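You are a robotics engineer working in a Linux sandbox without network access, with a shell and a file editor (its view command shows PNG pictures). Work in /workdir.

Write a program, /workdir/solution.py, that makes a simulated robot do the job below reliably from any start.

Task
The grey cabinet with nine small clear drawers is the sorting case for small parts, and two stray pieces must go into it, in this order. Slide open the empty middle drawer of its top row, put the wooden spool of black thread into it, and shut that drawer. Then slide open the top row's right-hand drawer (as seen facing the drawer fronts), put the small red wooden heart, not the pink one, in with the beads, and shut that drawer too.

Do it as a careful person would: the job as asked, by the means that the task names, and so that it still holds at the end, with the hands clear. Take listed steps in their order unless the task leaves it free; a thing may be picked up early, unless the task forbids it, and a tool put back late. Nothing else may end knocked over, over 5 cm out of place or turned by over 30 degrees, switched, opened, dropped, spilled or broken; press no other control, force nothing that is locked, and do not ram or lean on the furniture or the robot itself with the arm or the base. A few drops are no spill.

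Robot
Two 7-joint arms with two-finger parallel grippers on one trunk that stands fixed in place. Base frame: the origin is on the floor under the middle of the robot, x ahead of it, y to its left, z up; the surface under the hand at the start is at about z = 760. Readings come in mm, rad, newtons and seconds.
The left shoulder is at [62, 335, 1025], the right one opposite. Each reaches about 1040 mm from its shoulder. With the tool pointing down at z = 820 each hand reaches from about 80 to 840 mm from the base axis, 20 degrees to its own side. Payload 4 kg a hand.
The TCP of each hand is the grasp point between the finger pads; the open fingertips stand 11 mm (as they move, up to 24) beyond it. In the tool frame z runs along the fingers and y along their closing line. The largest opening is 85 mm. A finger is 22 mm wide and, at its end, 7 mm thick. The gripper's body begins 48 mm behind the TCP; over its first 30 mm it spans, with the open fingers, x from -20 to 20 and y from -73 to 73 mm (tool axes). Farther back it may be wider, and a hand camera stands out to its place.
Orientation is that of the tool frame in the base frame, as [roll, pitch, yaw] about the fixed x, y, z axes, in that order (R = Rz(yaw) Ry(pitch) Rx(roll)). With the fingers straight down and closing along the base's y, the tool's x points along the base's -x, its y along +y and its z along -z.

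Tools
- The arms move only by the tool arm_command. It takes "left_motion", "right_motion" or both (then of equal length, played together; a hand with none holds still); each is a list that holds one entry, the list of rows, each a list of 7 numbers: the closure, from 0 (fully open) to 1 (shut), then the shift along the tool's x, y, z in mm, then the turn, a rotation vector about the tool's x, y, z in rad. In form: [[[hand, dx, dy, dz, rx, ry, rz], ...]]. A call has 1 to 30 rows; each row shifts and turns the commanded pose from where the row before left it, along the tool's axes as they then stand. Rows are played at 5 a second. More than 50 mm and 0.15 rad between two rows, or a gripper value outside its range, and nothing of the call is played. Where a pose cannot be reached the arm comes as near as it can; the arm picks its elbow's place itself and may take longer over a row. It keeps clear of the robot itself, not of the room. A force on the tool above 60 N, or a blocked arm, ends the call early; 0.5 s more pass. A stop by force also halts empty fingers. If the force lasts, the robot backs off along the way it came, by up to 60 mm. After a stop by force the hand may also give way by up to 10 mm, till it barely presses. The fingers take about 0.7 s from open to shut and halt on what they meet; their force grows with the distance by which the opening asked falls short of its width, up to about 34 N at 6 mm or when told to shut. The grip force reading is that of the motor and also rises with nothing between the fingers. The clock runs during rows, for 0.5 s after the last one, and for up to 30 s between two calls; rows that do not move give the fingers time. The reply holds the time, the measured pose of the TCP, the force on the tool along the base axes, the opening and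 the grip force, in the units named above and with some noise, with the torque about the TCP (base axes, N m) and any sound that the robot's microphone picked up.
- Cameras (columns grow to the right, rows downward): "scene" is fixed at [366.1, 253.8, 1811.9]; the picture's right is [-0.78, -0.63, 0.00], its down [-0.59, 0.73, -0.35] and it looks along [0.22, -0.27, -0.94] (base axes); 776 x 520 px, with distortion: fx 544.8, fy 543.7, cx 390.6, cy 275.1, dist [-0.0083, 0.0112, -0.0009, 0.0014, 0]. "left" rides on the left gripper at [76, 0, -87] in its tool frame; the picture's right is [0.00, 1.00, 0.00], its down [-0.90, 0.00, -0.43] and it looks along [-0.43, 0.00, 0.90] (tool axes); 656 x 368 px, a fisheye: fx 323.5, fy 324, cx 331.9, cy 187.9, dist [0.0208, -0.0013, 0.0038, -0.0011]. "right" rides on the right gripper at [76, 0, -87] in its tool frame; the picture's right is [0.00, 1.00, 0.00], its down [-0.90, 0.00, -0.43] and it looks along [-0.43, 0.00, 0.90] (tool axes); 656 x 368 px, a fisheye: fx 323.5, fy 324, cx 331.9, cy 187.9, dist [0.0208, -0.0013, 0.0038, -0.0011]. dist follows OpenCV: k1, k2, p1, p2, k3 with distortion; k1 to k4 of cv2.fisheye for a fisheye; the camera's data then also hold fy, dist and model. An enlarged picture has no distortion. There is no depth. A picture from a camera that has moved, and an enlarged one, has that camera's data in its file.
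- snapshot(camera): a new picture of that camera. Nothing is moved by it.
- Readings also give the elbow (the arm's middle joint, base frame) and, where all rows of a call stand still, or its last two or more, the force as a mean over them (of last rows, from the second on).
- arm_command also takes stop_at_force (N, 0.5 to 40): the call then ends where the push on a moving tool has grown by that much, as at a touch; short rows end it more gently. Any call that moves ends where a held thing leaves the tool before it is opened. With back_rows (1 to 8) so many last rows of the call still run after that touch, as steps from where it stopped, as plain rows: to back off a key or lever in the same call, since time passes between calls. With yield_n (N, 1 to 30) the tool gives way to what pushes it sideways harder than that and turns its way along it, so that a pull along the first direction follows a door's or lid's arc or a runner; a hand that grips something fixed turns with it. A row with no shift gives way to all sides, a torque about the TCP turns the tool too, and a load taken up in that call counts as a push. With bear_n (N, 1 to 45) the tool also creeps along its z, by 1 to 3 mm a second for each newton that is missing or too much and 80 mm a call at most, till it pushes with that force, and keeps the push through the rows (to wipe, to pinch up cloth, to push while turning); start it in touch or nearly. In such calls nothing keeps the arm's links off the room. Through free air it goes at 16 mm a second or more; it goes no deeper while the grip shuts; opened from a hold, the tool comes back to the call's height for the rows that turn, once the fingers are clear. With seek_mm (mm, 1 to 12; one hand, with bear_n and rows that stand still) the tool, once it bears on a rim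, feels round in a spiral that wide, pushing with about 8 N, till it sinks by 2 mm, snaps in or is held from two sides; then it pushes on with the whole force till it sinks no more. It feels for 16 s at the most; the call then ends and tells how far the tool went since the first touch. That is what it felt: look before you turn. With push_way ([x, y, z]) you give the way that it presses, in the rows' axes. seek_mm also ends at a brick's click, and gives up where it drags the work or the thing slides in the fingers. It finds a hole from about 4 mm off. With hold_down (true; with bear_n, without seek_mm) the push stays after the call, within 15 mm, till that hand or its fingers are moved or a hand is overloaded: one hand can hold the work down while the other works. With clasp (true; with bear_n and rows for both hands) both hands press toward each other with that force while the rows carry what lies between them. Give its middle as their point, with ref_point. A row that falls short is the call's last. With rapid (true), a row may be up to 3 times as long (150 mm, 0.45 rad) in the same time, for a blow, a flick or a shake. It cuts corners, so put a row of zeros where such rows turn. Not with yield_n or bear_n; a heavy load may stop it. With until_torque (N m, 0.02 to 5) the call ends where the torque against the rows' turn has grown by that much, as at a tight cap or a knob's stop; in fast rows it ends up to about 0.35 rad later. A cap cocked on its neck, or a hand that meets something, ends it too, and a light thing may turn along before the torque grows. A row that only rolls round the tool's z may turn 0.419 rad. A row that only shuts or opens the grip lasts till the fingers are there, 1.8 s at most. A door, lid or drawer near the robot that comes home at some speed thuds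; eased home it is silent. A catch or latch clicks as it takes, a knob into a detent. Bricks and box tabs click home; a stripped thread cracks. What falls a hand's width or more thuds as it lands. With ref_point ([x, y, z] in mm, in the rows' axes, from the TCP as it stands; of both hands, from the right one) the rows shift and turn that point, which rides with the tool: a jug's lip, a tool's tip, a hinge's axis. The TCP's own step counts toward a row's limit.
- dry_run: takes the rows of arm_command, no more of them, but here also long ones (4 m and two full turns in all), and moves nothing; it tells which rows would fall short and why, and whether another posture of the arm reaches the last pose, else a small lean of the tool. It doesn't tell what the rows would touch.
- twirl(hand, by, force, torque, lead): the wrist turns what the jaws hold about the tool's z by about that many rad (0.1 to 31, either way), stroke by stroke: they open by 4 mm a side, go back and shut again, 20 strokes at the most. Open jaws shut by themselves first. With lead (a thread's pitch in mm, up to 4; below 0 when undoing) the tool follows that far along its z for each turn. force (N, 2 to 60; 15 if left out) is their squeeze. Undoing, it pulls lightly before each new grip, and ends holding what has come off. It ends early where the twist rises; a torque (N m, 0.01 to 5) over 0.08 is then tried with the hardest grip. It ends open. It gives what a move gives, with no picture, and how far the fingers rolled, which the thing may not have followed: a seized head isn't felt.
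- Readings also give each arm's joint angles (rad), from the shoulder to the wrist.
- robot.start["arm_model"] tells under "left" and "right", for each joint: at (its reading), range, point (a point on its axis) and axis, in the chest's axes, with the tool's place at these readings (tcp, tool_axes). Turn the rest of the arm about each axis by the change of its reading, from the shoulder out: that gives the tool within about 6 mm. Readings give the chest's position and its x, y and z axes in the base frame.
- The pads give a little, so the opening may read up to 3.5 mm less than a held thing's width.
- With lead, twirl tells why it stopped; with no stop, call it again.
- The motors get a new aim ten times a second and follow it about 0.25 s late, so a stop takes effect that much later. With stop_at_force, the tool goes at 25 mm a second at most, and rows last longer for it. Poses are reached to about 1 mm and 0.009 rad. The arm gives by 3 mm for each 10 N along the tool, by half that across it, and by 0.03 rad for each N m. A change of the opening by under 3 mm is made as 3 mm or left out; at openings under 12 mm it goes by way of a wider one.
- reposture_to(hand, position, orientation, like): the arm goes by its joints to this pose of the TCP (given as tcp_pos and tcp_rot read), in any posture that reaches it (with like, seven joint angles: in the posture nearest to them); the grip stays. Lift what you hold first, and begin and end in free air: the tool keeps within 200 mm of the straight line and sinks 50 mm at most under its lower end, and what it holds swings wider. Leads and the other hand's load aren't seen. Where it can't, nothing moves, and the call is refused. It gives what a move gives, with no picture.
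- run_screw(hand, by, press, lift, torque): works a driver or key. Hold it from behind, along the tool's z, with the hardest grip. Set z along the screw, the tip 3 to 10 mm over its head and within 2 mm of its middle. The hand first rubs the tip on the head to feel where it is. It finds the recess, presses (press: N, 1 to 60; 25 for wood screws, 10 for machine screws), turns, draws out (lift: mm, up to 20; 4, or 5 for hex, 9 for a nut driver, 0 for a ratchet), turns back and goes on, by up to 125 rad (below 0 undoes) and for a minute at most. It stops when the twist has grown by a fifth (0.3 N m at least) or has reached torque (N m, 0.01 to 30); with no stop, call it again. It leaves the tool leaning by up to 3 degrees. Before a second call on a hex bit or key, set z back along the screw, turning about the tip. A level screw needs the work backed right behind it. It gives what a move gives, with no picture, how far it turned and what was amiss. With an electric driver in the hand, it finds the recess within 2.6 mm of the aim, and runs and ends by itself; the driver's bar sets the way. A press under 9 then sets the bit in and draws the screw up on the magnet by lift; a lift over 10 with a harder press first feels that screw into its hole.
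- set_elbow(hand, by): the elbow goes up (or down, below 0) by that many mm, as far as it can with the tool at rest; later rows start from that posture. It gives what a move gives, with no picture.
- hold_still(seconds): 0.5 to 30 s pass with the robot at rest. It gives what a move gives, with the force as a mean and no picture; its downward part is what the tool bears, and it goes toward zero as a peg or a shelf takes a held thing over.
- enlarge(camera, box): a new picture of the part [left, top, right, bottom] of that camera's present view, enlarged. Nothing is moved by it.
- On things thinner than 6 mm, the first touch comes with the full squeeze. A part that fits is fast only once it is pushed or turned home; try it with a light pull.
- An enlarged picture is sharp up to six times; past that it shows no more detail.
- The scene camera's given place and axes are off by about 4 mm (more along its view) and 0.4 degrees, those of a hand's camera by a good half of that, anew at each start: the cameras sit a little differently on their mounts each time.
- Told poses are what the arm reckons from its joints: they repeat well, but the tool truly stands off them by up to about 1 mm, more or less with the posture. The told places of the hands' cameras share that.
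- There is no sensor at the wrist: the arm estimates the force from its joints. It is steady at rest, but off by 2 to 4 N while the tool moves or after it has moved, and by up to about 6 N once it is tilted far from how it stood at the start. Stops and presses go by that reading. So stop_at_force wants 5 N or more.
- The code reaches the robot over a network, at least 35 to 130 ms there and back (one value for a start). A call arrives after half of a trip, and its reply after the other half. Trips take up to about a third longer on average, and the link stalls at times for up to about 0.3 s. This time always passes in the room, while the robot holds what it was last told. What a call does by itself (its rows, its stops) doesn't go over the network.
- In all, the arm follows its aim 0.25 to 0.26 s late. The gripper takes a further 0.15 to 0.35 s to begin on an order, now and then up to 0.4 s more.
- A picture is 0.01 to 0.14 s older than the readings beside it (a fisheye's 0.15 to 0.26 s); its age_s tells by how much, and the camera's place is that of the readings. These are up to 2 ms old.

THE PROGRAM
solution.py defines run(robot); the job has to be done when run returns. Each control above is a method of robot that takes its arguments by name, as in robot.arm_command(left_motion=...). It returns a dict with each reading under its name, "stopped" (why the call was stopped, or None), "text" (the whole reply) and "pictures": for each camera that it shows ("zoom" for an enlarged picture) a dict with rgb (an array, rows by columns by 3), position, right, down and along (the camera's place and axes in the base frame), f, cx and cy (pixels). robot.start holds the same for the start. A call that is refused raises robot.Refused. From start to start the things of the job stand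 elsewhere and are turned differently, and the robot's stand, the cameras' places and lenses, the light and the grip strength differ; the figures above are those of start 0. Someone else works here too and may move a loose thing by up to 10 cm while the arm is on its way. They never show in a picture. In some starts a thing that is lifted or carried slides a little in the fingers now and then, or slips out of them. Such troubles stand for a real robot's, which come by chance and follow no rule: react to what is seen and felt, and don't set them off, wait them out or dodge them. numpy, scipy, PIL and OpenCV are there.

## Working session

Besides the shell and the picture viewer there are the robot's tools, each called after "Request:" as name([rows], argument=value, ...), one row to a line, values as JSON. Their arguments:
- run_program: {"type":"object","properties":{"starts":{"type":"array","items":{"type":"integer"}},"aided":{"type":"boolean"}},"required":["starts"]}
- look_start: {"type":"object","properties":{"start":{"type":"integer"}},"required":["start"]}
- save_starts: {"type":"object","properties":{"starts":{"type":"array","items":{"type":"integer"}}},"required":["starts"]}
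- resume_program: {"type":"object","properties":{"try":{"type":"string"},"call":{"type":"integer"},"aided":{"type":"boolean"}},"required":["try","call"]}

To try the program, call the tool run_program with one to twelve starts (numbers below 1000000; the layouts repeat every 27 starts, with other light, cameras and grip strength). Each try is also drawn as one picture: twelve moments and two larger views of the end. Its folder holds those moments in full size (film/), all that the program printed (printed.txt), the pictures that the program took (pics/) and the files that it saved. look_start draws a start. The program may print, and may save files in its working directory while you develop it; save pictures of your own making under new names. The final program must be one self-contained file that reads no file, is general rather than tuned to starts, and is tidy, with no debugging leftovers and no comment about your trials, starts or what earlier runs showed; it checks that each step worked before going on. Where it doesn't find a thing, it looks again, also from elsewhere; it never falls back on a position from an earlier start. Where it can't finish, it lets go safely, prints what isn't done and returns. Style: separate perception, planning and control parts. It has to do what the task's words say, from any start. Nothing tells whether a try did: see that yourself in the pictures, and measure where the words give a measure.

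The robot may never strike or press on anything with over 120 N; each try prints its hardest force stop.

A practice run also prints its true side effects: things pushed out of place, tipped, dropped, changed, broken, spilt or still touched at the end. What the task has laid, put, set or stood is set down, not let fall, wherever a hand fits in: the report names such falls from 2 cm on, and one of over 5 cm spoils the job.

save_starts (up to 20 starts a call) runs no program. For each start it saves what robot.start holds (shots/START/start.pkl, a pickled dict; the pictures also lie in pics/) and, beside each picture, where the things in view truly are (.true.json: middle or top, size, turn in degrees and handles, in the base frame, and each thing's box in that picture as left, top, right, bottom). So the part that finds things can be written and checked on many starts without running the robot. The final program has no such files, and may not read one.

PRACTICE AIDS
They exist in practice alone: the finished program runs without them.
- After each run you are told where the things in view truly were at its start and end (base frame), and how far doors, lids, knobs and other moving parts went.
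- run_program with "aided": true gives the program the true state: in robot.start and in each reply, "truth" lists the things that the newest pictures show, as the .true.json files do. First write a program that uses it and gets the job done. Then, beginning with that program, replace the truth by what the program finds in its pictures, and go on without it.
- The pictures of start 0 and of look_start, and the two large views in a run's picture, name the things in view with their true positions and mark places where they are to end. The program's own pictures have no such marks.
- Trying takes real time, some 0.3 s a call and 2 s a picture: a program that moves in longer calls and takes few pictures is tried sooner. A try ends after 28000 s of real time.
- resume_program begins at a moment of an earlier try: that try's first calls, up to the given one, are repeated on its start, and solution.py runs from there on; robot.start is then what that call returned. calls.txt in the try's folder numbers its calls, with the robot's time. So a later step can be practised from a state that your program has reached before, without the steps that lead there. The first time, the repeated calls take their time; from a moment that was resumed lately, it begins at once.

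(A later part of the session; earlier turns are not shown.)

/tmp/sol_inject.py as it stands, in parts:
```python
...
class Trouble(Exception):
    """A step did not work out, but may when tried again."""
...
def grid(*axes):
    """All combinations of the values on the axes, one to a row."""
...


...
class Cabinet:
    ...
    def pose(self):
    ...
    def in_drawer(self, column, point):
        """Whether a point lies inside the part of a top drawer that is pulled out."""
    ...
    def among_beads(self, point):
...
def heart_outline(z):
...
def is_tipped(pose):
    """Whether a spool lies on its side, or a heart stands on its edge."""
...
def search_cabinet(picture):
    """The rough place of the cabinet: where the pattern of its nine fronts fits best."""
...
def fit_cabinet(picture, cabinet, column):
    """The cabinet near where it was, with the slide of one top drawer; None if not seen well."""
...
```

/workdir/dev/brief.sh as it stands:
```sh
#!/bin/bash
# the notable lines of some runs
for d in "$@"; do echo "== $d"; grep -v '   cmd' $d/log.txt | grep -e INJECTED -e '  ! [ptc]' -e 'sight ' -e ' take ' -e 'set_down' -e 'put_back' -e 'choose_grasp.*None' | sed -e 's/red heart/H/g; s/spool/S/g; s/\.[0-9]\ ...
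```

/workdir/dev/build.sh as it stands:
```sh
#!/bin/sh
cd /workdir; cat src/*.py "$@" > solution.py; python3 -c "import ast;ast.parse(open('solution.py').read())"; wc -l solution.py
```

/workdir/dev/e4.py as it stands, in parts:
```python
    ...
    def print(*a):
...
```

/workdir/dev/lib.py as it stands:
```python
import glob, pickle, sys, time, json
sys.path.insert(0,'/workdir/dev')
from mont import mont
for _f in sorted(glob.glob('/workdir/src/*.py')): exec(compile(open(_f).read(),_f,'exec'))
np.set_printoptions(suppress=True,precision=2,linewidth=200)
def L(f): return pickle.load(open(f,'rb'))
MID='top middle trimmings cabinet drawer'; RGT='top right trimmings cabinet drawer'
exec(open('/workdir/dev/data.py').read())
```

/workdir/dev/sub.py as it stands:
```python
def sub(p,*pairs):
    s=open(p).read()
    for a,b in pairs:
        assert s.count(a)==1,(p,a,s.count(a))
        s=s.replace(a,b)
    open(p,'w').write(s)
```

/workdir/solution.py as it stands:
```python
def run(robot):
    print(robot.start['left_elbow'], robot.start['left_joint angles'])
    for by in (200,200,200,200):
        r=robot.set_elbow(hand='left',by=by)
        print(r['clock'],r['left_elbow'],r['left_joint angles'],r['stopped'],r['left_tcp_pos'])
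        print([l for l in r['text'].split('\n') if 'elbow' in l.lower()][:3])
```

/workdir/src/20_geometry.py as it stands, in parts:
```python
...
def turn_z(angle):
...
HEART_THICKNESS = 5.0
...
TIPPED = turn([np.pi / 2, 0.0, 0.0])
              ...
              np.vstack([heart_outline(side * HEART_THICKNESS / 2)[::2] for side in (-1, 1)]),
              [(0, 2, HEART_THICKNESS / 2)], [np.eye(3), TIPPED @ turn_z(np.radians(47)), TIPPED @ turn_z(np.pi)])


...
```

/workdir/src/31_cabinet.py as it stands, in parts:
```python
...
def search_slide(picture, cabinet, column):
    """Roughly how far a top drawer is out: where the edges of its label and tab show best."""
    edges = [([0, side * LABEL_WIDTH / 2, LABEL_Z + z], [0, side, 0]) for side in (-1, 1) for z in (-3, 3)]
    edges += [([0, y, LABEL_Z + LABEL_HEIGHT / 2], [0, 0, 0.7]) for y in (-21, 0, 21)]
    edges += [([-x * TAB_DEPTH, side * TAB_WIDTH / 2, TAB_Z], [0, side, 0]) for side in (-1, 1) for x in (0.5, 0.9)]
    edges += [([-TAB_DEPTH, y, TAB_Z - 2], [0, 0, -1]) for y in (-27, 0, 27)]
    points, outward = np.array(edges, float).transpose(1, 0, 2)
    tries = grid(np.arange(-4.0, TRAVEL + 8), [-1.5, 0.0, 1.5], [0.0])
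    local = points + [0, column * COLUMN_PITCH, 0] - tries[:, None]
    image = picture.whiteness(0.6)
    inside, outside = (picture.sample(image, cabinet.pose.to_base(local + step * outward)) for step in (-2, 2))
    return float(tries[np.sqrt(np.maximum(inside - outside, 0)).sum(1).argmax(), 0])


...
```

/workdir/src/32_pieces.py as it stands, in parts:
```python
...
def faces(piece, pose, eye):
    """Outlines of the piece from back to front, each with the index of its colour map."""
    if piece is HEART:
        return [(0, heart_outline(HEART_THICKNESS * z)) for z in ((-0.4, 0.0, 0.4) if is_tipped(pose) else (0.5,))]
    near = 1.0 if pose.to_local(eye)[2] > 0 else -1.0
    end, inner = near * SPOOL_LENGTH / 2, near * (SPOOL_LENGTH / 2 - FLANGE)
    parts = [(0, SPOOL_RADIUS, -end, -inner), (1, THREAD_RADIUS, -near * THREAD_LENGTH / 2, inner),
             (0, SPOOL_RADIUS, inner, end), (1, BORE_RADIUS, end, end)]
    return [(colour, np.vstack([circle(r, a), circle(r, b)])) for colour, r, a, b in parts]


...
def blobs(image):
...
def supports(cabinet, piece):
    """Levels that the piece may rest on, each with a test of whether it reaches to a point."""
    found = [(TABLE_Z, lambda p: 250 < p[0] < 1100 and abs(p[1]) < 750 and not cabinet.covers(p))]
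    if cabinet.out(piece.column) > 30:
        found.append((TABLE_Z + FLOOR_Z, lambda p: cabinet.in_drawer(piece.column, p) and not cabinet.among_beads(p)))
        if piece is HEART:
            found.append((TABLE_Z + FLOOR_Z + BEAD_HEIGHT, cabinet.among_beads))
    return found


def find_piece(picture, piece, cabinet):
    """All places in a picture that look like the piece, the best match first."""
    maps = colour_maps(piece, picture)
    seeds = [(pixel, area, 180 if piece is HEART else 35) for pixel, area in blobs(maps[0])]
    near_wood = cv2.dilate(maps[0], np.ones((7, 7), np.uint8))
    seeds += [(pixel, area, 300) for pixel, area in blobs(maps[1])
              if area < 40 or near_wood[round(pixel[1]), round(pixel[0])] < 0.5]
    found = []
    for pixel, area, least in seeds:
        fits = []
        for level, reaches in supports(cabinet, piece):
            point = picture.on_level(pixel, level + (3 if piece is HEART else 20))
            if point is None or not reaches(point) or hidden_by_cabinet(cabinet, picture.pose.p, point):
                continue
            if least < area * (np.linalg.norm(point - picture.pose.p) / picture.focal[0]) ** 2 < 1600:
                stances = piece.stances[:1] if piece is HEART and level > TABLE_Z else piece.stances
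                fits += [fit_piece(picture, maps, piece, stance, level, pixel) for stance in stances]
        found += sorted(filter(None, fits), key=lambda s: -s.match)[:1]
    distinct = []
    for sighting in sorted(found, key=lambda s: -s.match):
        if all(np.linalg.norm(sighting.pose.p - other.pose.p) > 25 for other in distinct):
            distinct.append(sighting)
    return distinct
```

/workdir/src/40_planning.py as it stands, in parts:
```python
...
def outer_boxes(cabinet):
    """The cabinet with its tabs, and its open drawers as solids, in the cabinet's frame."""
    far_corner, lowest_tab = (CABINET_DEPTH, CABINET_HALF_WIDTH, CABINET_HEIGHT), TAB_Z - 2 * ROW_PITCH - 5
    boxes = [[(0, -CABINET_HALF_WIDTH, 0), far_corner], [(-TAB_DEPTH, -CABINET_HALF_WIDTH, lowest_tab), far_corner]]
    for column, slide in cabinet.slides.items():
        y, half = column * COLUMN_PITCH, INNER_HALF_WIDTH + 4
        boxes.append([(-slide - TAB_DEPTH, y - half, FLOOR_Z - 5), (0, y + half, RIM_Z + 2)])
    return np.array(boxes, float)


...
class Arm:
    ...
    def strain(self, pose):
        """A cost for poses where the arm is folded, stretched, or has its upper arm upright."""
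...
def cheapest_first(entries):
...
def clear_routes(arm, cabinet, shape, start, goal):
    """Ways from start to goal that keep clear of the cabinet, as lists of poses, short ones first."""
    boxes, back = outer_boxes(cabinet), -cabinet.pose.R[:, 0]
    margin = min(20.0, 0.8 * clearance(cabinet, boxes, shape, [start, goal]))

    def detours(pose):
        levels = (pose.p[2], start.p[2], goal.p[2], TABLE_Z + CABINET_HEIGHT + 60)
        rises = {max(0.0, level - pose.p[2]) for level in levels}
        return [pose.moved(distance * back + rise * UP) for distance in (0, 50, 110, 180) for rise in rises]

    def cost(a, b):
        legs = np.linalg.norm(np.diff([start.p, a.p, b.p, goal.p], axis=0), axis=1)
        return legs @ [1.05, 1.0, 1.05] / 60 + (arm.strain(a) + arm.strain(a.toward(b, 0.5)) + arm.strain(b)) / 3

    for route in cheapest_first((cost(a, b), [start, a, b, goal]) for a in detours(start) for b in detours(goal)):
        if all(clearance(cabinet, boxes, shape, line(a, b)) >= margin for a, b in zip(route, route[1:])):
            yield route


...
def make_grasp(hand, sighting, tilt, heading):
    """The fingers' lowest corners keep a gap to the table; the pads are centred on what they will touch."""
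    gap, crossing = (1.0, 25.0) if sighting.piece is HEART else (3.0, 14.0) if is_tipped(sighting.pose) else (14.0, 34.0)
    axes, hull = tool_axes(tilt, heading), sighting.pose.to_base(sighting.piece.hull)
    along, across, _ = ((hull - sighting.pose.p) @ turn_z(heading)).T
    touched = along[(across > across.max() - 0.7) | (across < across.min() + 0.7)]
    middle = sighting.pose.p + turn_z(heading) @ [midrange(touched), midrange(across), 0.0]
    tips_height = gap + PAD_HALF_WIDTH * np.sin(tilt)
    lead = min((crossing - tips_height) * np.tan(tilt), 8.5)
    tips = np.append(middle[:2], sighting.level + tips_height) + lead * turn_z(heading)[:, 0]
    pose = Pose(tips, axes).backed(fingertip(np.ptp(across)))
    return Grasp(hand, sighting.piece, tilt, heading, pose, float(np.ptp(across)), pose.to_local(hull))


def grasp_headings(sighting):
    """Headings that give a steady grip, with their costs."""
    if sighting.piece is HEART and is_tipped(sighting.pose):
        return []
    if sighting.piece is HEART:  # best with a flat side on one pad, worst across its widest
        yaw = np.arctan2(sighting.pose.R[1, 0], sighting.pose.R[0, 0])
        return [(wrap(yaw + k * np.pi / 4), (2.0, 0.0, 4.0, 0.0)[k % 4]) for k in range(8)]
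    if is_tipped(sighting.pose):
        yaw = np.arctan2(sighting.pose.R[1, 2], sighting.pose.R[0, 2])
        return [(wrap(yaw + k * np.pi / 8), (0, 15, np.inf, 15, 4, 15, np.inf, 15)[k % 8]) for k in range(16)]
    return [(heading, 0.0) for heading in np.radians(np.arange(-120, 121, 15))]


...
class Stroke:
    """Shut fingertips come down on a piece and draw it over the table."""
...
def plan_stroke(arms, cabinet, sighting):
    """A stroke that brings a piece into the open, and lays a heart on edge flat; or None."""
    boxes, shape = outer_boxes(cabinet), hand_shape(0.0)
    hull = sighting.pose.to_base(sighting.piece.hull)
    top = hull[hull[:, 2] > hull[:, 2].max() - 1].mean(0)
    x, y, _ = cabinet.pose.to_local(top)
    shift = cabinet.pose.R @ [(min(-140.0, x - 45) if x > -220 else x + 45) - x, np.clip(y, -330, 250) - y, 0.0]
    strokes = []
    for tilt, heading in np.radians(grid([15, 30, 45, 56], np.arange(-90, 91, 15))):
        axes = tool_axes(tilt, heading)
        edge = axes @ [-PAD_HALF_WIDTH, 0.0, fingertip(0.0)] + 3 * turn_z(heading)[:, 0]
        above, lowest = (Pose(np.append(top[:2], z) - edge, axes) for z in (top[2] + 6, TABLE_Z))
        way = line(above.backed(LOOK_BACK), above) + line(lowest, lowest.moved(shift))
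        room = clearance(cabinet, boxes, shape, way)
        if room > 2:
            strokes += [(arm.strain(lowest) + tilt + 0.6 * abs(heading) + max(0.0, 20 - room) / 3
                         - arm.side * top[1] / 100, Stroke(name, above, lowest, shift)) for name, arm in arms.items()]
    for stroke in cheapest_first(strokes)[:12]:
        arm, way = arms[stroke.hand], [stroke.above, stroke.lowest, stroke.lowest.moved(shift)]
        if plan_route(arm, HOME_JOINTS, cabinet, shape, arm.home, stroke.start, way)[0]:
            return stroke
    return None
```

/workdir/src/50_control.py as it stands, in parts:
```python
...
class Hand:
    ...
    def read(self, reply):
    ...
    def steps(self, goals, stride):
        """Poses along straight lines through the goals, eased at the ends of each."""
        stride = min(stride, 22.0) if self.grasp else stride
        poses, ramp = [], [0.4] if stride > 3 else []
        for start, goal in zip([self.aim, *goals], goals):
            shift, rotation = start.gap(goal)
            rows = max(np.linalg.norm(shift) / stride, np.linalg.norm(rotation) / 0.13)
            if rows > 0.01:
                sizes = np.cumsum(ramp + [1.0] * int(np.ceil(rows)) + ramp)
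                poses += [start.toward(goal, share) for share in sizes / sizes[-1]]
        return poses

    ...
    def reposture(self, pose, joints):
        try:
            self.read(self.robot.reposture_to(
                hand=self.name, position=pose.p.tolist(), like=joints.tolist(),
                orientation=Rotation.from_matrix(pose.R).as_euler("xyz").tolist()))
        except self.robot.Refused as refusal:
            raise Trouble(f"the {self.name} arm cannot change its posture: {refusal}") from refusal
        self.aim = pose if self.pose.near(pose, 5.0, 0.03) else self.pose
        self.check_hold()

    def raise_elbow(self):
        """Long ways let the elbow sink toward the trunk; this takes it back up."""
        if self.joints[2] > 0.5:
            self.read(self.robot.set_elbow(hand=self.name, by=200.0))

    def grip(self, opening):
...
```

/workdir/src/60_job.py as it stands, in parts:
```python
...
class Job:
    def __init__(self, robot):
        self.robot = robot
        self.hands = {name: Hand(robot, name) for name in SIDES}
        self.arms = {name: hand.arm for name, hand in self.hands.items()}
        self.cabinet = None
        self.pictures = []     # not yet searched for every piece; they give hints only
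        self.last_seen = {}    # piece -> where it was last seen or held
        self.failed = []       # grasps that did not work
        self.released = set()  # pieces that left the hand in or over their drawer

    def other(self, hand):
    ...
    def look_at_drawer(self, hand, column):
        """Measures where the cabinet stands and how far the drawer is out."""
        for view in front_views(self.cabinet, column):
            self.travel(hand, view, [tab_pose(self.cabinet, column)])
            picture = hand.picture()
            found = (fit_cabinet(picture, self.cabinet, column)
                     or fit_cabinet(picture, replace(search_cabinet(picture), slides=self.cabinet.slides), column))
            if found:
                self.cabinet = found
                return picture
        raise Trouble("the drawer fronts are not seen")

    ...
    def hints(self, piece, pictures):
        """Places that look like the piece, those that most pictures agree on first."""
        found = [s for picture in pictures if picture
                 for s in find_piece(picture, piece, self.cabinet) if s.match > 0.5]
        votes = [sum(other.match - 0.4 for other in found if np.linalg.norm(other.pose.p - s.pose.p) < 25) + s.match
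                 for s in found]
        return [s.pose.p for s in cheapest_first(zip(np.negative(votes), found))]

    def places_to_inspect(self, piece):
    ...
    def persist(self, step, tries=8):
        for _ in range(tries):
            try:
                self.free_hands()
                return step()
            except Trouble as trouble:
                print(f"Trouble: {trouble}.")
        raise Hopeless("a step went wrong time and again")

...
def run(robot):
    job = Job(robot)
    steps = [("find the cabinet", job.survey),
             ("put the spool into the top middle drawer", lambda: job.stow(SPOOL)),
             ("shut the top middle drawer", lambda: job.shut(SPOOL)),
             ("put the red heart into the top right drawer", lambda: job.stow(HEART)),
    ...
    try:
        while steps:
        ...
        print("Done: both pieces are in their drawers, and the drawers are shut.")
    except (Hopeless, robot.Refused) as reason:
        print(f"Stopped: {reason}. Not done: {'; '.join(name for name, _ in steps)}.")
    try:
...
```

```bash
cd /workdir && python3 - <<'E'
import sys; sys.path.insert(0,'dev')
from sub import sub
sub('src/50_control.py',('''        if self.joints[2] > 0.5:
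            self.read(self.robot.set_elbow(hand=self.name, by=200.0))
''','''        for _ in range(3):
            if self.joints[2] > 0.5:
                self.read(self.robot.set_elbow(hand=self.name, by=200.0))
'''),('''        try:
            self.read(self.robot.reposture_to(
                hand=self.name, position=pose.p.tolist(), like=joints.tolist(),
                orientation=Rotation.from_matrix(pose.R).as_euler("xyz").tolist()))
        except self.robot.Refused as refusal:
            raise Trouble(f"the {self.name} arm cannot change its posture: {refusal}") from refusal
''','''        self.read(self.robot.reposture_to(hand=self.name, position=pose.p.tolist(), like=joints.tolist(),
                                          orientation=Rotation.from_matrix(pose.R).as_euler("xyz").tolist()))
'''))
sub('src/60_job.py',('''            except Trouble as trouble:
''','''            except (Trouble, self.robot.Refused) as trouble:
'''),('''    except (Hopeless, robot.Refused) as reason:
        print(f"Stopped''','''    except Hopeless as reason:
        print(f"Stopped'''),('''    except (Hopeless, robot.Refused) as reason:
        print(f"The hands''','''    except Hopeless as reason:
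        print(f"The hands'''))
E
dev/build.sh dev/log.py; cat dev/mkresume.py; dev/brief.sh runs/016_start67 | tail -12; dev/brief.sh runs/023_* | grep -e == -e INJ -e tipped -e '  ! ' -e None
```

```text
1537 solution.py
# usage: mkresume.py RUN TIME piece  -> dev/resume.py, prints the call number
exec(open('/workdir/dev/lib.py').read())
import re
run,T=sys.argv[1],float(sys.argv[2]); s=int(run.split('start')[1])
cal={}
for h,a,b in (('left',1,3),('right',2,4)):
    ds=[L(f'runs/{run}/p{n}.pkl') for n in (a,b)]
    m,c=calibrate_mount([(d,search_cabinet(Picture(d))) for d in ds]); cal[h]=(m.tolist(),measure_white(Picture(ds[1],m),c).tolist())
for l in open(f'runs/{run}/log.txt'):
    if float(l.split()[0])>T: break
    m=re.findall(r'C\(([-\d.]+) ([-\d.]+) ([-\d.]+) (\{.*?\})\)',l)
    if m and 'look_at_drawer' in l: cab=m[-1]
st=L('shots/0/start.pkl')
call=[l for l in open(f'runs/{run}/calls.txt') if float(l.split()[1])<=T+0.01][-1]; print(call)
open('dev/resume.py','w').write(f'''

_survey=Job.survey
def _known(self):
    for h,(m,w) in {cal!r}.items(): self.hands[h].mount,self.hands[h].white=np.array(m),np.array(w)
    self.cabinet=Cabinet({cab[0]},{cab[1]},np.radians({cab[2]}),{cab[3]})
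    for h in self.hands.values(): h.opening=min(h.width,84.0)
    self.last_seen[{sys.argv[3]}]=np.array({sys.argv[4]})
    if {sys.argv[3]} is HEART:
        stow,shut=self.stow,self.shut; self.stow=lambda p:p is HEART and stow(p); self.shut=lambda p:p is HEART and shut(p)
Job.survey=_known
_run2=run
def run(robot):
    for k,v in { {k:st[k] for k in ('arm_model','chest position','chest axes')}!r}.items(): robot.start.setdefault(k,v)
    _run2(robot)
''')
 117.1 sight  [S pic13]  -> S(S [573, 188, 781] m0.92) 
 127.1 take left [G(left P([571, 188, 799] t20 h0) w27.4 c0.3)]  -> True at [571, 188, 854] w27.2
 144.5 set_down left [P([676, 17, 953] t20 h0)]  -> True at [676, 16, 1025] w34.1
 147.5 sight  [S pic14]  -> S(S [672, 17, 934] m0.87) 
 180.3 sight  [H pic17]  -> S(H [585, -268, 762] m0.90) 
 208.5 sight  [H pic20]  -> S(H [586, -268, 762] m0.93) 
 221.8 take right [G(right P([586, -268, 783] t0 h27) w32.0 c2.2)]  -> True at [586, -268, 838] w32.0
 229.5 INJECTED DROP H P([588, -258, 973] t0 h-0) 0.0
 229.5   ! put the H slipped out of the right hand
 235.2 sight  [H pic21]  -> None 
 239.6 sight  [H pic22]  -> None 
 260.1 sight  [H pic27]  -> None 
== runs/023_start147
 102.9 INJECTED DROP S P([688, 128, 922] t30 h0) 0.0
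 102.9   ! put the S slipped out of the left hand
 107.7 sight  [S pic9]  -> S(S [666, 156, 773] tipped m0.85) 
 112.0 sight  [S pic10]  -> S(S [666, 156, 773] tipped m0.81) 
 143.7 sight  [S pic11]  -> S(S [779, -31, 926] tipped m0.84) 
 252.0 INJECTED DROP H P([730, -238, 1019] t11 h1) 0.0
 252.0   ! put the H slipped out of the right hand
== runs/023_start148
 105.2 INJECTED DROP S P([589, 177, 855] t20 h0) 0.0
 105.2   ! put the S slipped out of the left hand
 112.6 sight  [S pic12]  -> S(S [619, 197, 773] tipped m0.86) 
 117.4 sight  [S pic13]  -> S(S [618, 196, 773] tipped m0.76) 
 146.4 sight  [S pic14]  -> S(S [678, 17, 926] tipped m0.75) 
 225.5 INJECTED DROP H P([588, -257, 936] t0 h-0) 0.0
 225.5   ! put the H slipped out of the right hand
 253.6   ! put the H slipped out of the right hand
== runs/023_start149
 101.7 INJECTED DROP S P([637, -89, 854] t30 h0) 0.0
 101.7   ! put the S slipped out of the left hand
 114.3 sight  [S pic9]  -> S(S [674, -192, 773] tipped m0.85) 
 125.8 sight  [S pic10]  -> S(S [707, -85, 773] tipped m0.55) 
 136.6 sight  [S pic11]  -> S(S [708, -90, 773] tipped m0.70) 
 167.9 sight  [S pic12]  -> S(S [725, 71, 926] tipped m0.84) 
 257.5 INJECTED DROP H P([648, -184, 1018] t3 h-0) 0.0
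 257.5   ! put the H slipped out of the right hand
== runs/023_start150
  79.7 INJECTED DROP S P([586, 193, 854] t30 h0) 0.0
  84.7 sight  [S pic7]  -> S(S [662, 212, 773] tipped m0.75) 
 111.3 sight  [S pic10]  -> S(S [661, 211, 773] tipped m0.73) 
 141.7 sight  [S pic11]  -> S(S [723, 19, 926] tipped m0.73) 
 240.1 INJECTED DROP H P([637, -255, 967] t0 h-0) 0.0
 240.1   ! put the H slipped out of the right hand
== runs/023_start151
 107.3 INJECTED DROP S P([633, 178, 960] t30 h1) 0.0
 107.3   ! put the S slipped out of the left hand
 114.5 sight  [S pic9]  -> S(S [541, 105, 773] tipped m0.74) 
 122.0 sight  [S pic10]  -> S(S [541, 106, 773] tipped m0.82) 
 153.0 sight  [S pic11]  -> S(S [724, 19, 926] tipped m0.77) 
 187.0 choose_grasp  [S(H [674, -208, 762] m0.95) C(776.2 20.2 0.49 {0: 0, -1: 113.0})]  -> None 
 242.7 INJECTED DROP H P([633, -264, 840] t0 h0) 0.0
 242.7   ! put the H slipped out of the right hand
== runs/023_start67
 109.3 INJECTED DROP S P([587, 177, 854] t25 h0) 0.0
 109.3   ! put the S slipped out of the left hand
 117.8 sight  [S pic12]  -> S(S [619, 162, 773] tipped m0.84) 
 123.1 sight  [S pic13]  -> S(S [618, 162, 773] tipped m0.68) 
 153.6 sight  [S pic14]  -> S(S [674, 15, 926] tipped m0.67) 
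 258.4 INJECTED DROP H P([586, -257, 971] t0 h-0) 0.0
 258.4   ! put the H slipped out of the right hand
 288.0   ! put the H slipped out of the right hand
```

```bash
cd /workdir && python3 dev/mkresume.py 016_start67 235.2 HEART '[588,-258,770]'; dev/build.sh dev/log.py dev/resume.py; awk '$1>=229 && $1<=240' runs/016_start67/log.txt | cut -c1-140
```

```text
114 235.2 s hold_still

1552 solution.py
 229.5     cmd right 2 [588.5, -258.6, 973.0] F [-1.0, 1.3, 2.0] w 0.0 [-0.14, 0.642, -0.503, 1.269, 0.304, 1.306, -0.358]
 229.5 INJECTED DROP red heart P([588.5, -258.6, 973.0] t0 h-0) 0.0
 229.5   ! put the red heart slipped out of the right hand
 231.4     cmd right 2 [588.5, -258.6, 973.0] F [-0.9, 1.2, 2.0] w 84.8 [-0.14, 0.642, -0.503, 1.269, 0.304, 1.306, -0.358]
 231.4 grip right [85.0]  -> None at [588.5, -258.6, 973.0] w84.8
 234.1     cmd right 9 [521.2, -220.3, 944.5] F [-1.3, -2.8, 0.6] w 84.8 [0.798, 0.365, 0.223, 2.063, 1.012, 0.653, -1.932]
 235.2 look_at  [[588.5, -258.6, 770.0] 300.0]  -> pic21 
 235.2 sight  [red heart pic21]  -> None 
 238.5     cmd right 11 [612.1, -98.5, 1029.1] F [-1.3, -2.0, 2.0] w 84.8 [0.571, 0.36, -0.012, 1.716, 0.714, 0.578, -1.093]
 239.6 look_at  [[672.2, -98.3, 923.0] 230.0]  -> pic22 
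 239.6 sight  [red heart pic22]  -> None 
```

Request:
resume_program(try="016_start67", call=114)

```text
start 67: the program ran to its end; ended at 409 s after 92 calls; force stops 0; side effects: none; picture: runs/025_start67/film.png
truly, at the start (base frame, mm): top middle trimmings cabinet drawer middle [800.0, 20.0, 929.0], slid to 0.0 (shut 0.0, open 117.0); thread spool middle [400.0, 355.0, 781.0], turned -70.0 degrees; top middle trimmings cabinet drawer inside top [802.0, 20.0, 913.0], turned -90.0 degrees; top right trimmings cabinet drawer middle [800.0, -96.0, 929.0], slid to 0.0 (shut 0.0, open 117.0); wooden heart middle [586.0, -268.0, 762.0], turned 118.0 degrees; top right trimmings cabinet drawer inside top [801.0, -96.0, 913.0], turned -90.0 degrees
truly, at the end (base frame, mm): top middle trimmings cabinet drawer middle [793.0, 18.0, 929.0], slid to 0.0 (shut 0.0, open 117.0); thread spool middle [778.0, 18.0, 934.0], turned 8.0 degrees; top right trimmings cabinet drawer middle [795.0, -98.0, 929.0], slid to 0.0 (shut 0.0, open 117.0); wooden heart middle [804.0, -103.0, 915.0], turned -131.0 degrees; top right trimmings cabinet drawer inside top [797.0, -98.0, 913.0], turned -89.0 degrees; length of yarn middle [626.0, 346.0, 768.0]; wooden star middle [670.0, -417.0, 762.0], turned -65.0 degrees; wooden heart middle [665.0, -466.0, 762.0], turned -40.0 degrees; wooden star middle [670.0, -516.0, 762.0], turned -15.0 degrees; pearl flower middle [705.0, -316.0, 762.0], turned -22.0 degrees; pearl flower middle [705.0, -298.0, 762.0], turned -39.0 degrees; leaf-patterned jar middle [581.0, 651.0, 827.0], turned 90.0 degrees; pearl flower middle [705.0, -280.0, 762.0], turned -56.0 degrees; pearl flower middle [725.0, -316.0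, 762.0], turned 63.0 degrees; pearl flower middle [725.0, -298.0, 762.0], turned 46.0 degrees; pearl flower middle [705.0, -262.0, 762.0], turned -73.0 degrees
truly, parts that move: top middle trimmings cabinet drawer slides from 0 (shut) to 117 (open) mm: 0 at the start, 0 to 111.7 on the way, 0 at the end; top right trimmings cabinet drawer slides from 0 (shut) to 117 (open) mm: 0 at the start, 0 to 110.8 on the way, 0 at the end; top left trimmings cabinet drawer slides from 0 (shut) to 117 (open) mm: 0 at the start, 0 to 0 on the way, 0 at the end; banding wheel head turns from 0 (shut) to 360 (open) degrees: -0 at the start, -0 to -0 on the way, -0 at the end; glue gun switch slides from 0 (shut) to 13 (open) mm: 0 at the start, 0 to 0 on the way, 0 at the end; middle middle trimmings cabinet drawer slides from 0 (shut) to 117 (open) mm: 0 at the start, 0 to 0 on the way, 0 at the end; middle left trimmings cabinet drawer slides from 0 (shut) to 117 (open) mm: 0 at the start, 0 to 0 on the way, 0 at the end; bottom left trimmings cabinet drawer slides from 0 (shut) to 117 (open) mm: 0 at the start, 0 to 0 on the way, 0 at the end
Trouble: the red heart lay where no hand could take it.
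Trouble: the red heart slipped out of the right hand.
Done: both pieces are in their drawers, and the drawers are shut.
```

```bash
cd /workdir && grep -v '   cmd' runs/025_start67/log.txt | grep -v -e 'reposture' -e 'overview' -e calibrate -e ' grip ' -e feel -e STOP | sed -e 's/red heart/H/g; s/\.[0-9]\([],]\)/\1/g' | cut -c1-150 | head -40; dev/build.sh dev/log.py
```

```text
 239.7 look_at  [[588, -258, 770] 300]  -> pic1 
 239.7 sight  [H pic1]  -> S(H [647, -341, 774] tipped m0.74) 
 239.7 choose_grasp  [S(H [647, -341, 774] tipped m0.74) C(726.7 17.8 0.16 {0: 0, -1: 113.0})]  -> None 
 239.7 choose_grasp  [S(H [647, -341, 774] tipped m0.74) C(726.7 17.8 0.16 {0: 0, -1: 0.0})]  -> None 
 243.4 look_at_drawer  [right -1]  -> pic2 C(726.4 17.9 0.17 {0: 0, -1: 109.7})
 258.8 pull_tab right [P([595, -98, 945] t58 h0) [111, 0, 0]]  -> [110, -0, 1] at [677, -98, 951] w85.2 j3=0.24
 261.5 look_at_drawer  [right -1]  -> pic3 C(726.3 17.3 0.57 {0: 0, -1: 0.1})
 282.1 draw_out right [K(right P([648, -341, 820] t15 h0) [-57, 27, 0])]  -> None at [573, -314, 889] w0.0 j3=-0.61
 282.1 draw_out  [S(H [647, -341, 774] tipped m0.74)]  -> None 
 287.6 look_at  [[589, -314, 774] 300]  -> pic4 
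 287.6 sight  [H pic4]  -> S(H [656, -337, 762] m0.92) 
 287.6 choose_grasp  [S(H [656, -337, 762] m0.92) C(726.3 17.3 0.57 {0: 0, -1: 113.0})]  -> G(right P([661, -336, 784] t0 h-42) w28.4 c2.4) 
 287.6 choose_grasp  [S(H [656, -337, 762] m0.92) C(726.3 17.3 0.57 {0: 0, -1: 0.0})]  -> G(right P([661, -336, 784] t0 h-42) w28.4 c2.4) 
 292.3 look_at_drawer  [right -1]  -> pic5 C(726.3 17.3 0.57 {0: 0, -1: -0.1})
 308.4 pull_tab right [P([705, -98, 945] t58 h1) [-113, -1, -0]]  -> [-112, -1, 0] at [563, -99, 950] w85.2 j3=0.17
 311.2 look_at_drawer  [right -1]  -> pic6 C(724.0 17.3 0.40 {0: 0, -1: 110.2})
 316.7 sight  [H pic7]  -> S(H [657, -338, 762] m0.93) 
 316.7 choose_grasp  [S(H [657, -338, 762] m0.93) C(724.0 17.3 0.40 {0: 0, -1: 110.2}) G(right P([661, -336, 784] t0 h-42) w28.4 c2.4)]  -> G(right P(
 326.4 find_table right [G(right P([662, -337, 784] t0 h-42) w28.4 c2.4)]  -> True at [661, -337, 784] w48.4 j3=-0.38
 330.1 take right [G(right P([662, -337, 784] t0 h-42) w28.4 c2.4)]  -> True at [661, -337, 839] w27.9 j3=-0.39
 336.9   ! put the H slipped out of the right hand
 342.7 look_at  [[595, -243, 770] 300]  -> pic8 
 342.7 sight  [H pic8]  -> S(H [611, -267, 762] m0.93) 
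 342.7 choose_grasp  [S(H [611, -267, 762] m0.93) C(724.0 17.3 0.40 {0: 0, -1: 113.0})]  -> G(right P([614, -263, 784] t0 h-4) w28.4 c2.0) 
 342.7 choose_grasp  [S(H [611, -267, 762] m0.93) C(724.0 17.3 0.40 {0: 0, -1: 0.0})]  -> G(right P([614, -263, 784] t0 h-4) w28.4 c2.0) 
 347.7 sight  [H pic9]  -> S(H [612, -267, 762] m0.93) 
 347.7 choose_grasp  [S(H [612, -267, 762] m0.93) C(724.0 17.3 0.40 {0: 0, -1: 110.2}) G(right P([614, -263, 784] t0 h-4) w28.4 c2.0)]  -> G(right P([
 357.1 find_table right [G(right P([615, -263, 784] t0 h-1) w28.4 c2.0)]  -> True at [615, -263, 784] w49.1 j3=-0.56
 360.8 take right [G(right P([615, -263, 784] t0 h-1) w28.4 c2.0)]  -> True at [615, -264, 838] w27.9 j3=-0.59
 378.0 set_down right [P([690, -98, 942] t15 h0)] [25] -> True at [690, -99, 1014] w32.8 j3=-0.61
 380.9 sight  [H pic10]  -> S(H [692, -103, 915] m0.93) 
 380.9 put  [right]  -> True 
 386.0 look_at_drawer  [right -1]  -> pic11 C(723.5 17.0 0.27 {0: 0, -1: 110.0})
 401.8 pull_tab right [P([592, -99, 945] t58 h0) [112, 0, 0]]  -> [110, -0, -0] at [674, -99, 949] w85.2 j3=-0.19
 404.6 look_at_drawer  [right -1]  -> pic12 C(723.3 16.4 0.84 {0: 0, -1: 0.1})
1537 solution.py
```

```bash
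cd /workdir && dev/build.sh && (python3 -m pyflakes solution.py 2>&1 | head); python3 - <<'E'
import ast,re,collections
src=open('/workdir/solution.py').read(); tree=ast.parse(src)
names=collections.Counter(re.findall(r'[A-Za-z_]\w*',src))
for n in ast.walk(tree):
    if isinstance(n,(ast.FunctionDef,ast.ClassDef)) and names[n.name]<2: print('unused def',n.name)
for n in tree.body:
    if isinstance(n,ast.Assign):
        for t in ast.walk(n.targets[0]):
            if isinstance(t,ast.Name) and names[t.id]<2: print('unused const',t.id)
    if isinstance(n,(ast.Import,ast.ImportFrom)):
        for a in n.names:
            if names[(a.asname or a.name)]<2: print('unused import',a.name)
for f in ast.walk(tree):
    if isinstance(f,ast.FunctionDef):
        used=collections.Counter(x.id for x in ast.walk(f) if isinstance(x,ast.Name) and isinstance(x.ctx,ast.Load))
        for a in f.args.args:
            if a.arg!='self' and not used[a.arg]: print('unused arg',f.name,a.arg)
        for x in ast.walk(f):
            if isinstance(x,ast.Name) and isinstance(x.ctx,ast.Store) and not used[x.id] and x.id!='_': print('unused local',f.name,x.id)
for i,l in enumerate(src.split('\n'),1):
    if len(l)>115: print(i,len(l),l.strip()[:60])
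print([l for l in src.split('\n') if re.search(r'open\(|pickle|truth|start \d|trial|debug',l)])
E
```

```text
1489 solution.py
python3.13: No module named pyflakes
unused def run
302 116 edges += [([-x * TAB_DEPTH, side * TAB_WIDTH / 2, TAB_Z], [0
526 118 found.append((TABLE_Z + FLOOR_Z, lambda p: cabinet.in_drawer
600 116 boxes = [[(0, -CABINET_HALF_WIDTH, 0), far_corner], [(-TAB_D
814 121 gap, crossing = (1.0, 25.0) if sighting.piece is HEART else 
965 118 - arm.side * top[1] / 100, Stroke(name, above, lowest, shift
1283 116 votes = [sum(other.match - 0.4 for other in found if np.lina
[]
```

```bash
cd /workdir && rm -rf /tmp/src_bak4 && cp -r src /tmp/src_bak4 && python3 - <<'E'
import sys; sys.path.insert(0,'dev')
from sub import sub
sub('src/31_cabinet.py',('''    edges = [([0, side * LABEL_WIDTH / 2, LABEL_Z + z], [0, side, 0]) for side in (-1, 1) for z in (-3, 3)]
''','''    edges = [([0, side * LABEL_WIDTH / 2, LABEL_Z + z], [0, side, 0]) for side, z in grid([-1, 1], [-3, 3])]
'''),('''    edges += [([-x * TAB_DEPTH, side * TAB_WIDTH / 2, TAB_Z], [0, side, 0]) for side in (-1, 1) for x in (0.5, 0.9)]
''','''    edges += [([-x * TAB_DEPTH, side * TAB_WIDTH / 2, TAB_Z], [0, side, 0])
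              for side, x in grid([-1, 1], [0.5, 0.9])]
'''))
s=open('src/32_pieces.py').read()
if not s.startswith('\n\n'): open('src/32_pieces.py','w').write('\n'+s)
sub('src/32_pieces.py',('''        found.append((TABLE_Z + FLOOR_Z, lambda p: cabinet.in_drawer(piece.column, p) and not cabinet.among_beads(p)))
        if piece is HEART:
            found.append((TABLE_Z + FLOOR_Z + BEAD_HEIGHT, cabinet.among_beads))
''','''        floor = TABLE_Z + FLOOR_Z
        found.append((floor, lambda p: cabinet.in_drawer(piece.column, p) and not cabinet.among_beads(p)))
        if piece is HEART:
            found.append((floor + BEAD_HEIGHT, cabinet.among_beads))
'''),('''        return [(0, heart_outline(HEART_THICKNESS * z)) for z in ((-0.4, 0.0, 0.4) if is_tipped(pose) else (0.5,))]
''','''        layers = (-0.4, 0.0, 0.4) if is_tipped(pose) else (0.5,)
        return [(0, heart_outline(HEART_THICKNESS * layer)) for layer in layers]
'''),('''    seeds = [(pixel, area, 180 if piece is HEART else 35) for pixel, area in blobs(maps[0])]
''','''    # A seed is a blob's middle, its area in pixels, and the least true area that it may have.
    seeds = [(pixel, area, 180 if piece is HEART else 35) for pixel, area in blobs(maps[0])]
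'''))
sub('src/40_planning.py',('''    boxes = [[(0, -CABINET_HALF_WIDTH, 0), far_corner], [(-TAB_DEPTH, -CABINET_HALF_WIDTH, lowest_tab), far_corner]]
''','''    boxes = [[(0, -CABINET_HALF_WIDTH, 0), far_corner],
             [(-TAB_DEPTH, -CABINET_HALF_WIDTH, lowest_tab), far_corner]]
'''),('''    """The fingers' lowest corners keep a gap to the table; the pads are centred on what they will touch."""
    gap, crossing = (1.0, 25.0) if sighting.piece is HEART else (3.0, 14.0) if is_tipped(sighting.pose) else (14.0, 34.0)
''','''    """The grasp from that direction, with the pads centred on what they will touch.

    The fingers' lowest corners stay `gap` over the table, and their middle line
    passes the piece's middle at the height `crossing`.
    """
    if sighting.piece is HEART:
        gap, crossing = 1.0, 25.0
    else:
        gap, crossing = (3.0, 14.0) if is_tipped(sighting.pose) else (14.0, 34.0)
'''),('''    if is_tipped(sighting.pose):
        yaw = np.arctan2(sighting.pose.R[1, 2], sighting.pose.R[0, 2])
''','''    if is_tipped(sighting.pose):  # best across the spool's axis, else by its ends
        yaw = np.arctan2(sighting.pose.R[1, 2], sighting.pose.R[0, 2])
'''),('''    shift = cabinet.pose.R @ [(min(-140.0, x - 45) if x > -220 else x + 45) - x, np.clip(y, -330, 250) - y, 0.0]
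''','''    end_x = min(-140.0, x - 45) if x > -220 else x + 45
    shift = cabinet.pose.R @ [end_x - x, np.clip(y, -330, 250) - y, 0.0]
'''),('''            strokes += [(arm.strain(lowest) + tilt + 0.6 * abs(heading) + max(0.0, 20 - room) / 3
                         - arm.side * top[1] / 100, Stroke(name, above, lowest, shift)) for name, arm in arms.items()]
''','''            cost = tilt + 0.6 * abs(heading) + max(0.0, 20 - room) / 3
            strokes += [(cost + arm.strain(lowest) - arm.side * top[1] / 100, Stroke(name, above, lowest, shift))
                        for name, arm in arms.items()]
'''))
sub('src/50_control.py',('''        poses, ramp = [], [0.4] if stride > 3 else []
''','''        poses, ease = [], [0.4] if stride > 3 else []
'''),('np.cumsum(ramp + [1.0] * int(np.ceil(rows)) + ramp)','np.cumsum(ease + [1.0] * int(np.ceil(rows)) + ease)'))
sub('src/60_job.py',('''        found = [s for picture in pictures if picture
                 for s in find_piece(picture, piece, self.cabinet) if s.match > 0.5]
        votes = [sum(other.match - 0.4 for other in found if np.linalg.norm(other.pose.p - s.pose.p) < 25) + s.match
                 for s in found]
        return [s.pose.p for s in cheapest_first(zip(np.negative(votes), found))]
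''','''        def votes(sighting):
            return sighting.match + sum(other.match - 0.4 for other in found
                                        if np.linalg.norm(other.pose.p - sighting.pose.p) < 25)

        found = [sighting for picture in pictures if picture
                 for sighting in find_piece(picture, piece, self.cabinet) if sighting.match > 0.5]
        return [sighting.pose.p for sighting in sorted(found, key=votes, reverse=True)]
'''),('''        self.pictures = []     # not yet searched for every piece; they give hints only
''','''        self.pictures = []     # those of the survey, for first hints at where the pieces are
'''))
E
dev/build.sh; python3 - <<'E'
import ast
src=open('/workdir/solution.py').read(); tree=ast.parse(src)
glob={n.name for n in tree.body if isinstance(n,(ast.FunctionDef,ast.ClassDef))}
for f in ast.walk(tree):
    if isinstance(f,ast.FunctionDef):
        for x in ast.walk(f):
            if isinstance(x,ast.Name) and isinstance(x.ctx,ast.Store) and x.id in glob: print('shadow',f.name,x.id)
        for a in f.args.args:
            if a.arg in glob: print('shadow arg',f.name,a.arg)
for i,l in enumerate(src.split('\n'),1):
    if len(l)>113: print(i,len(l),l.strip()[:70])
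E
grep -n -B3 -A2 'The pieces, by drawing' solution.py
```

```text
1506 solution.py
174 114 [(0, 2, HEART_THICKNESS / 2)], [np.eye(3), TIPPED @ turn_z(np.radians(
710 114 for route in cheapest_first((cost(a, b), [start, a, b, goal]) for a in
1263 115 or fit_cabinet(picture, replace(search_cabinet(picture), slides=self.c
414-    return values[3:], Cabinet(*values[:3])
415-
416-
417:# ---- The pieces, by drawing their models over colour maps ----------------------------
418-
419-def ramp(values, zero, one):
```

```bash
cd /workdir && python3 - <<'E'
import sys; sys.path.insert(0,'dev')
from sub import sub
sub('src/20_geometry.py',('''              [(0, 2, HEART_THICKNESS / 2)], [np.eye(3), TIPPED @ turn_z(np.radians(47)), TIPPED @ turn_z(np.pi)])
''','''              [(0, 2, HEART_THICKNESS / 2)],
              [np.eye(3), TIPPED @ turn_z(np.radians(47)), TIPPED @ turn_z(np.pi)])
'''))
sub('src/40_planning.py',('''    for route in cheapest_first((cost(a, b), [start, a, b, goal]) for a in detours(start) for b in detours(goal)):
''','''    routes = [(cost(a, b), [start, a, b, goal]) for a in detours(start) for b in detours(goal)]
    for route in cheapest_first(routes):
'''))
sub('src/60_job.py',('''            found = (fit_cabinet(picture, self.cabinet, column)
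                     or fit_cabinet(picture, replace(search_cabinet(picture), slides=self.cabinet.slides), column))
            if found:
''','''            found = fit_cabinet(picture, self.cabinet, column)
            if found is None:
                elsewhere = replace(search_cabinet(picture), slides=self.cabinet.slides)
                found = fit_cabinet(picture, elsewhere, column)
            if found:
'''))
E
dev/build.sh; md5sum solution.py; cp solution.py /tmp/final_a.py; tail -5 solution.py
```

```text
1510 solution.py
60e300c91b830586c792280f146382eb  solution.py
        print(f"Stopped: {reason}. Not done: {'; '.join(name for name, _ in steps)}.")
    try:
        job.persist(job.withdraw, tries=3)
    except Hopeless as reason:
        print(f"The hands are not withdrawn: {reason}.")
```

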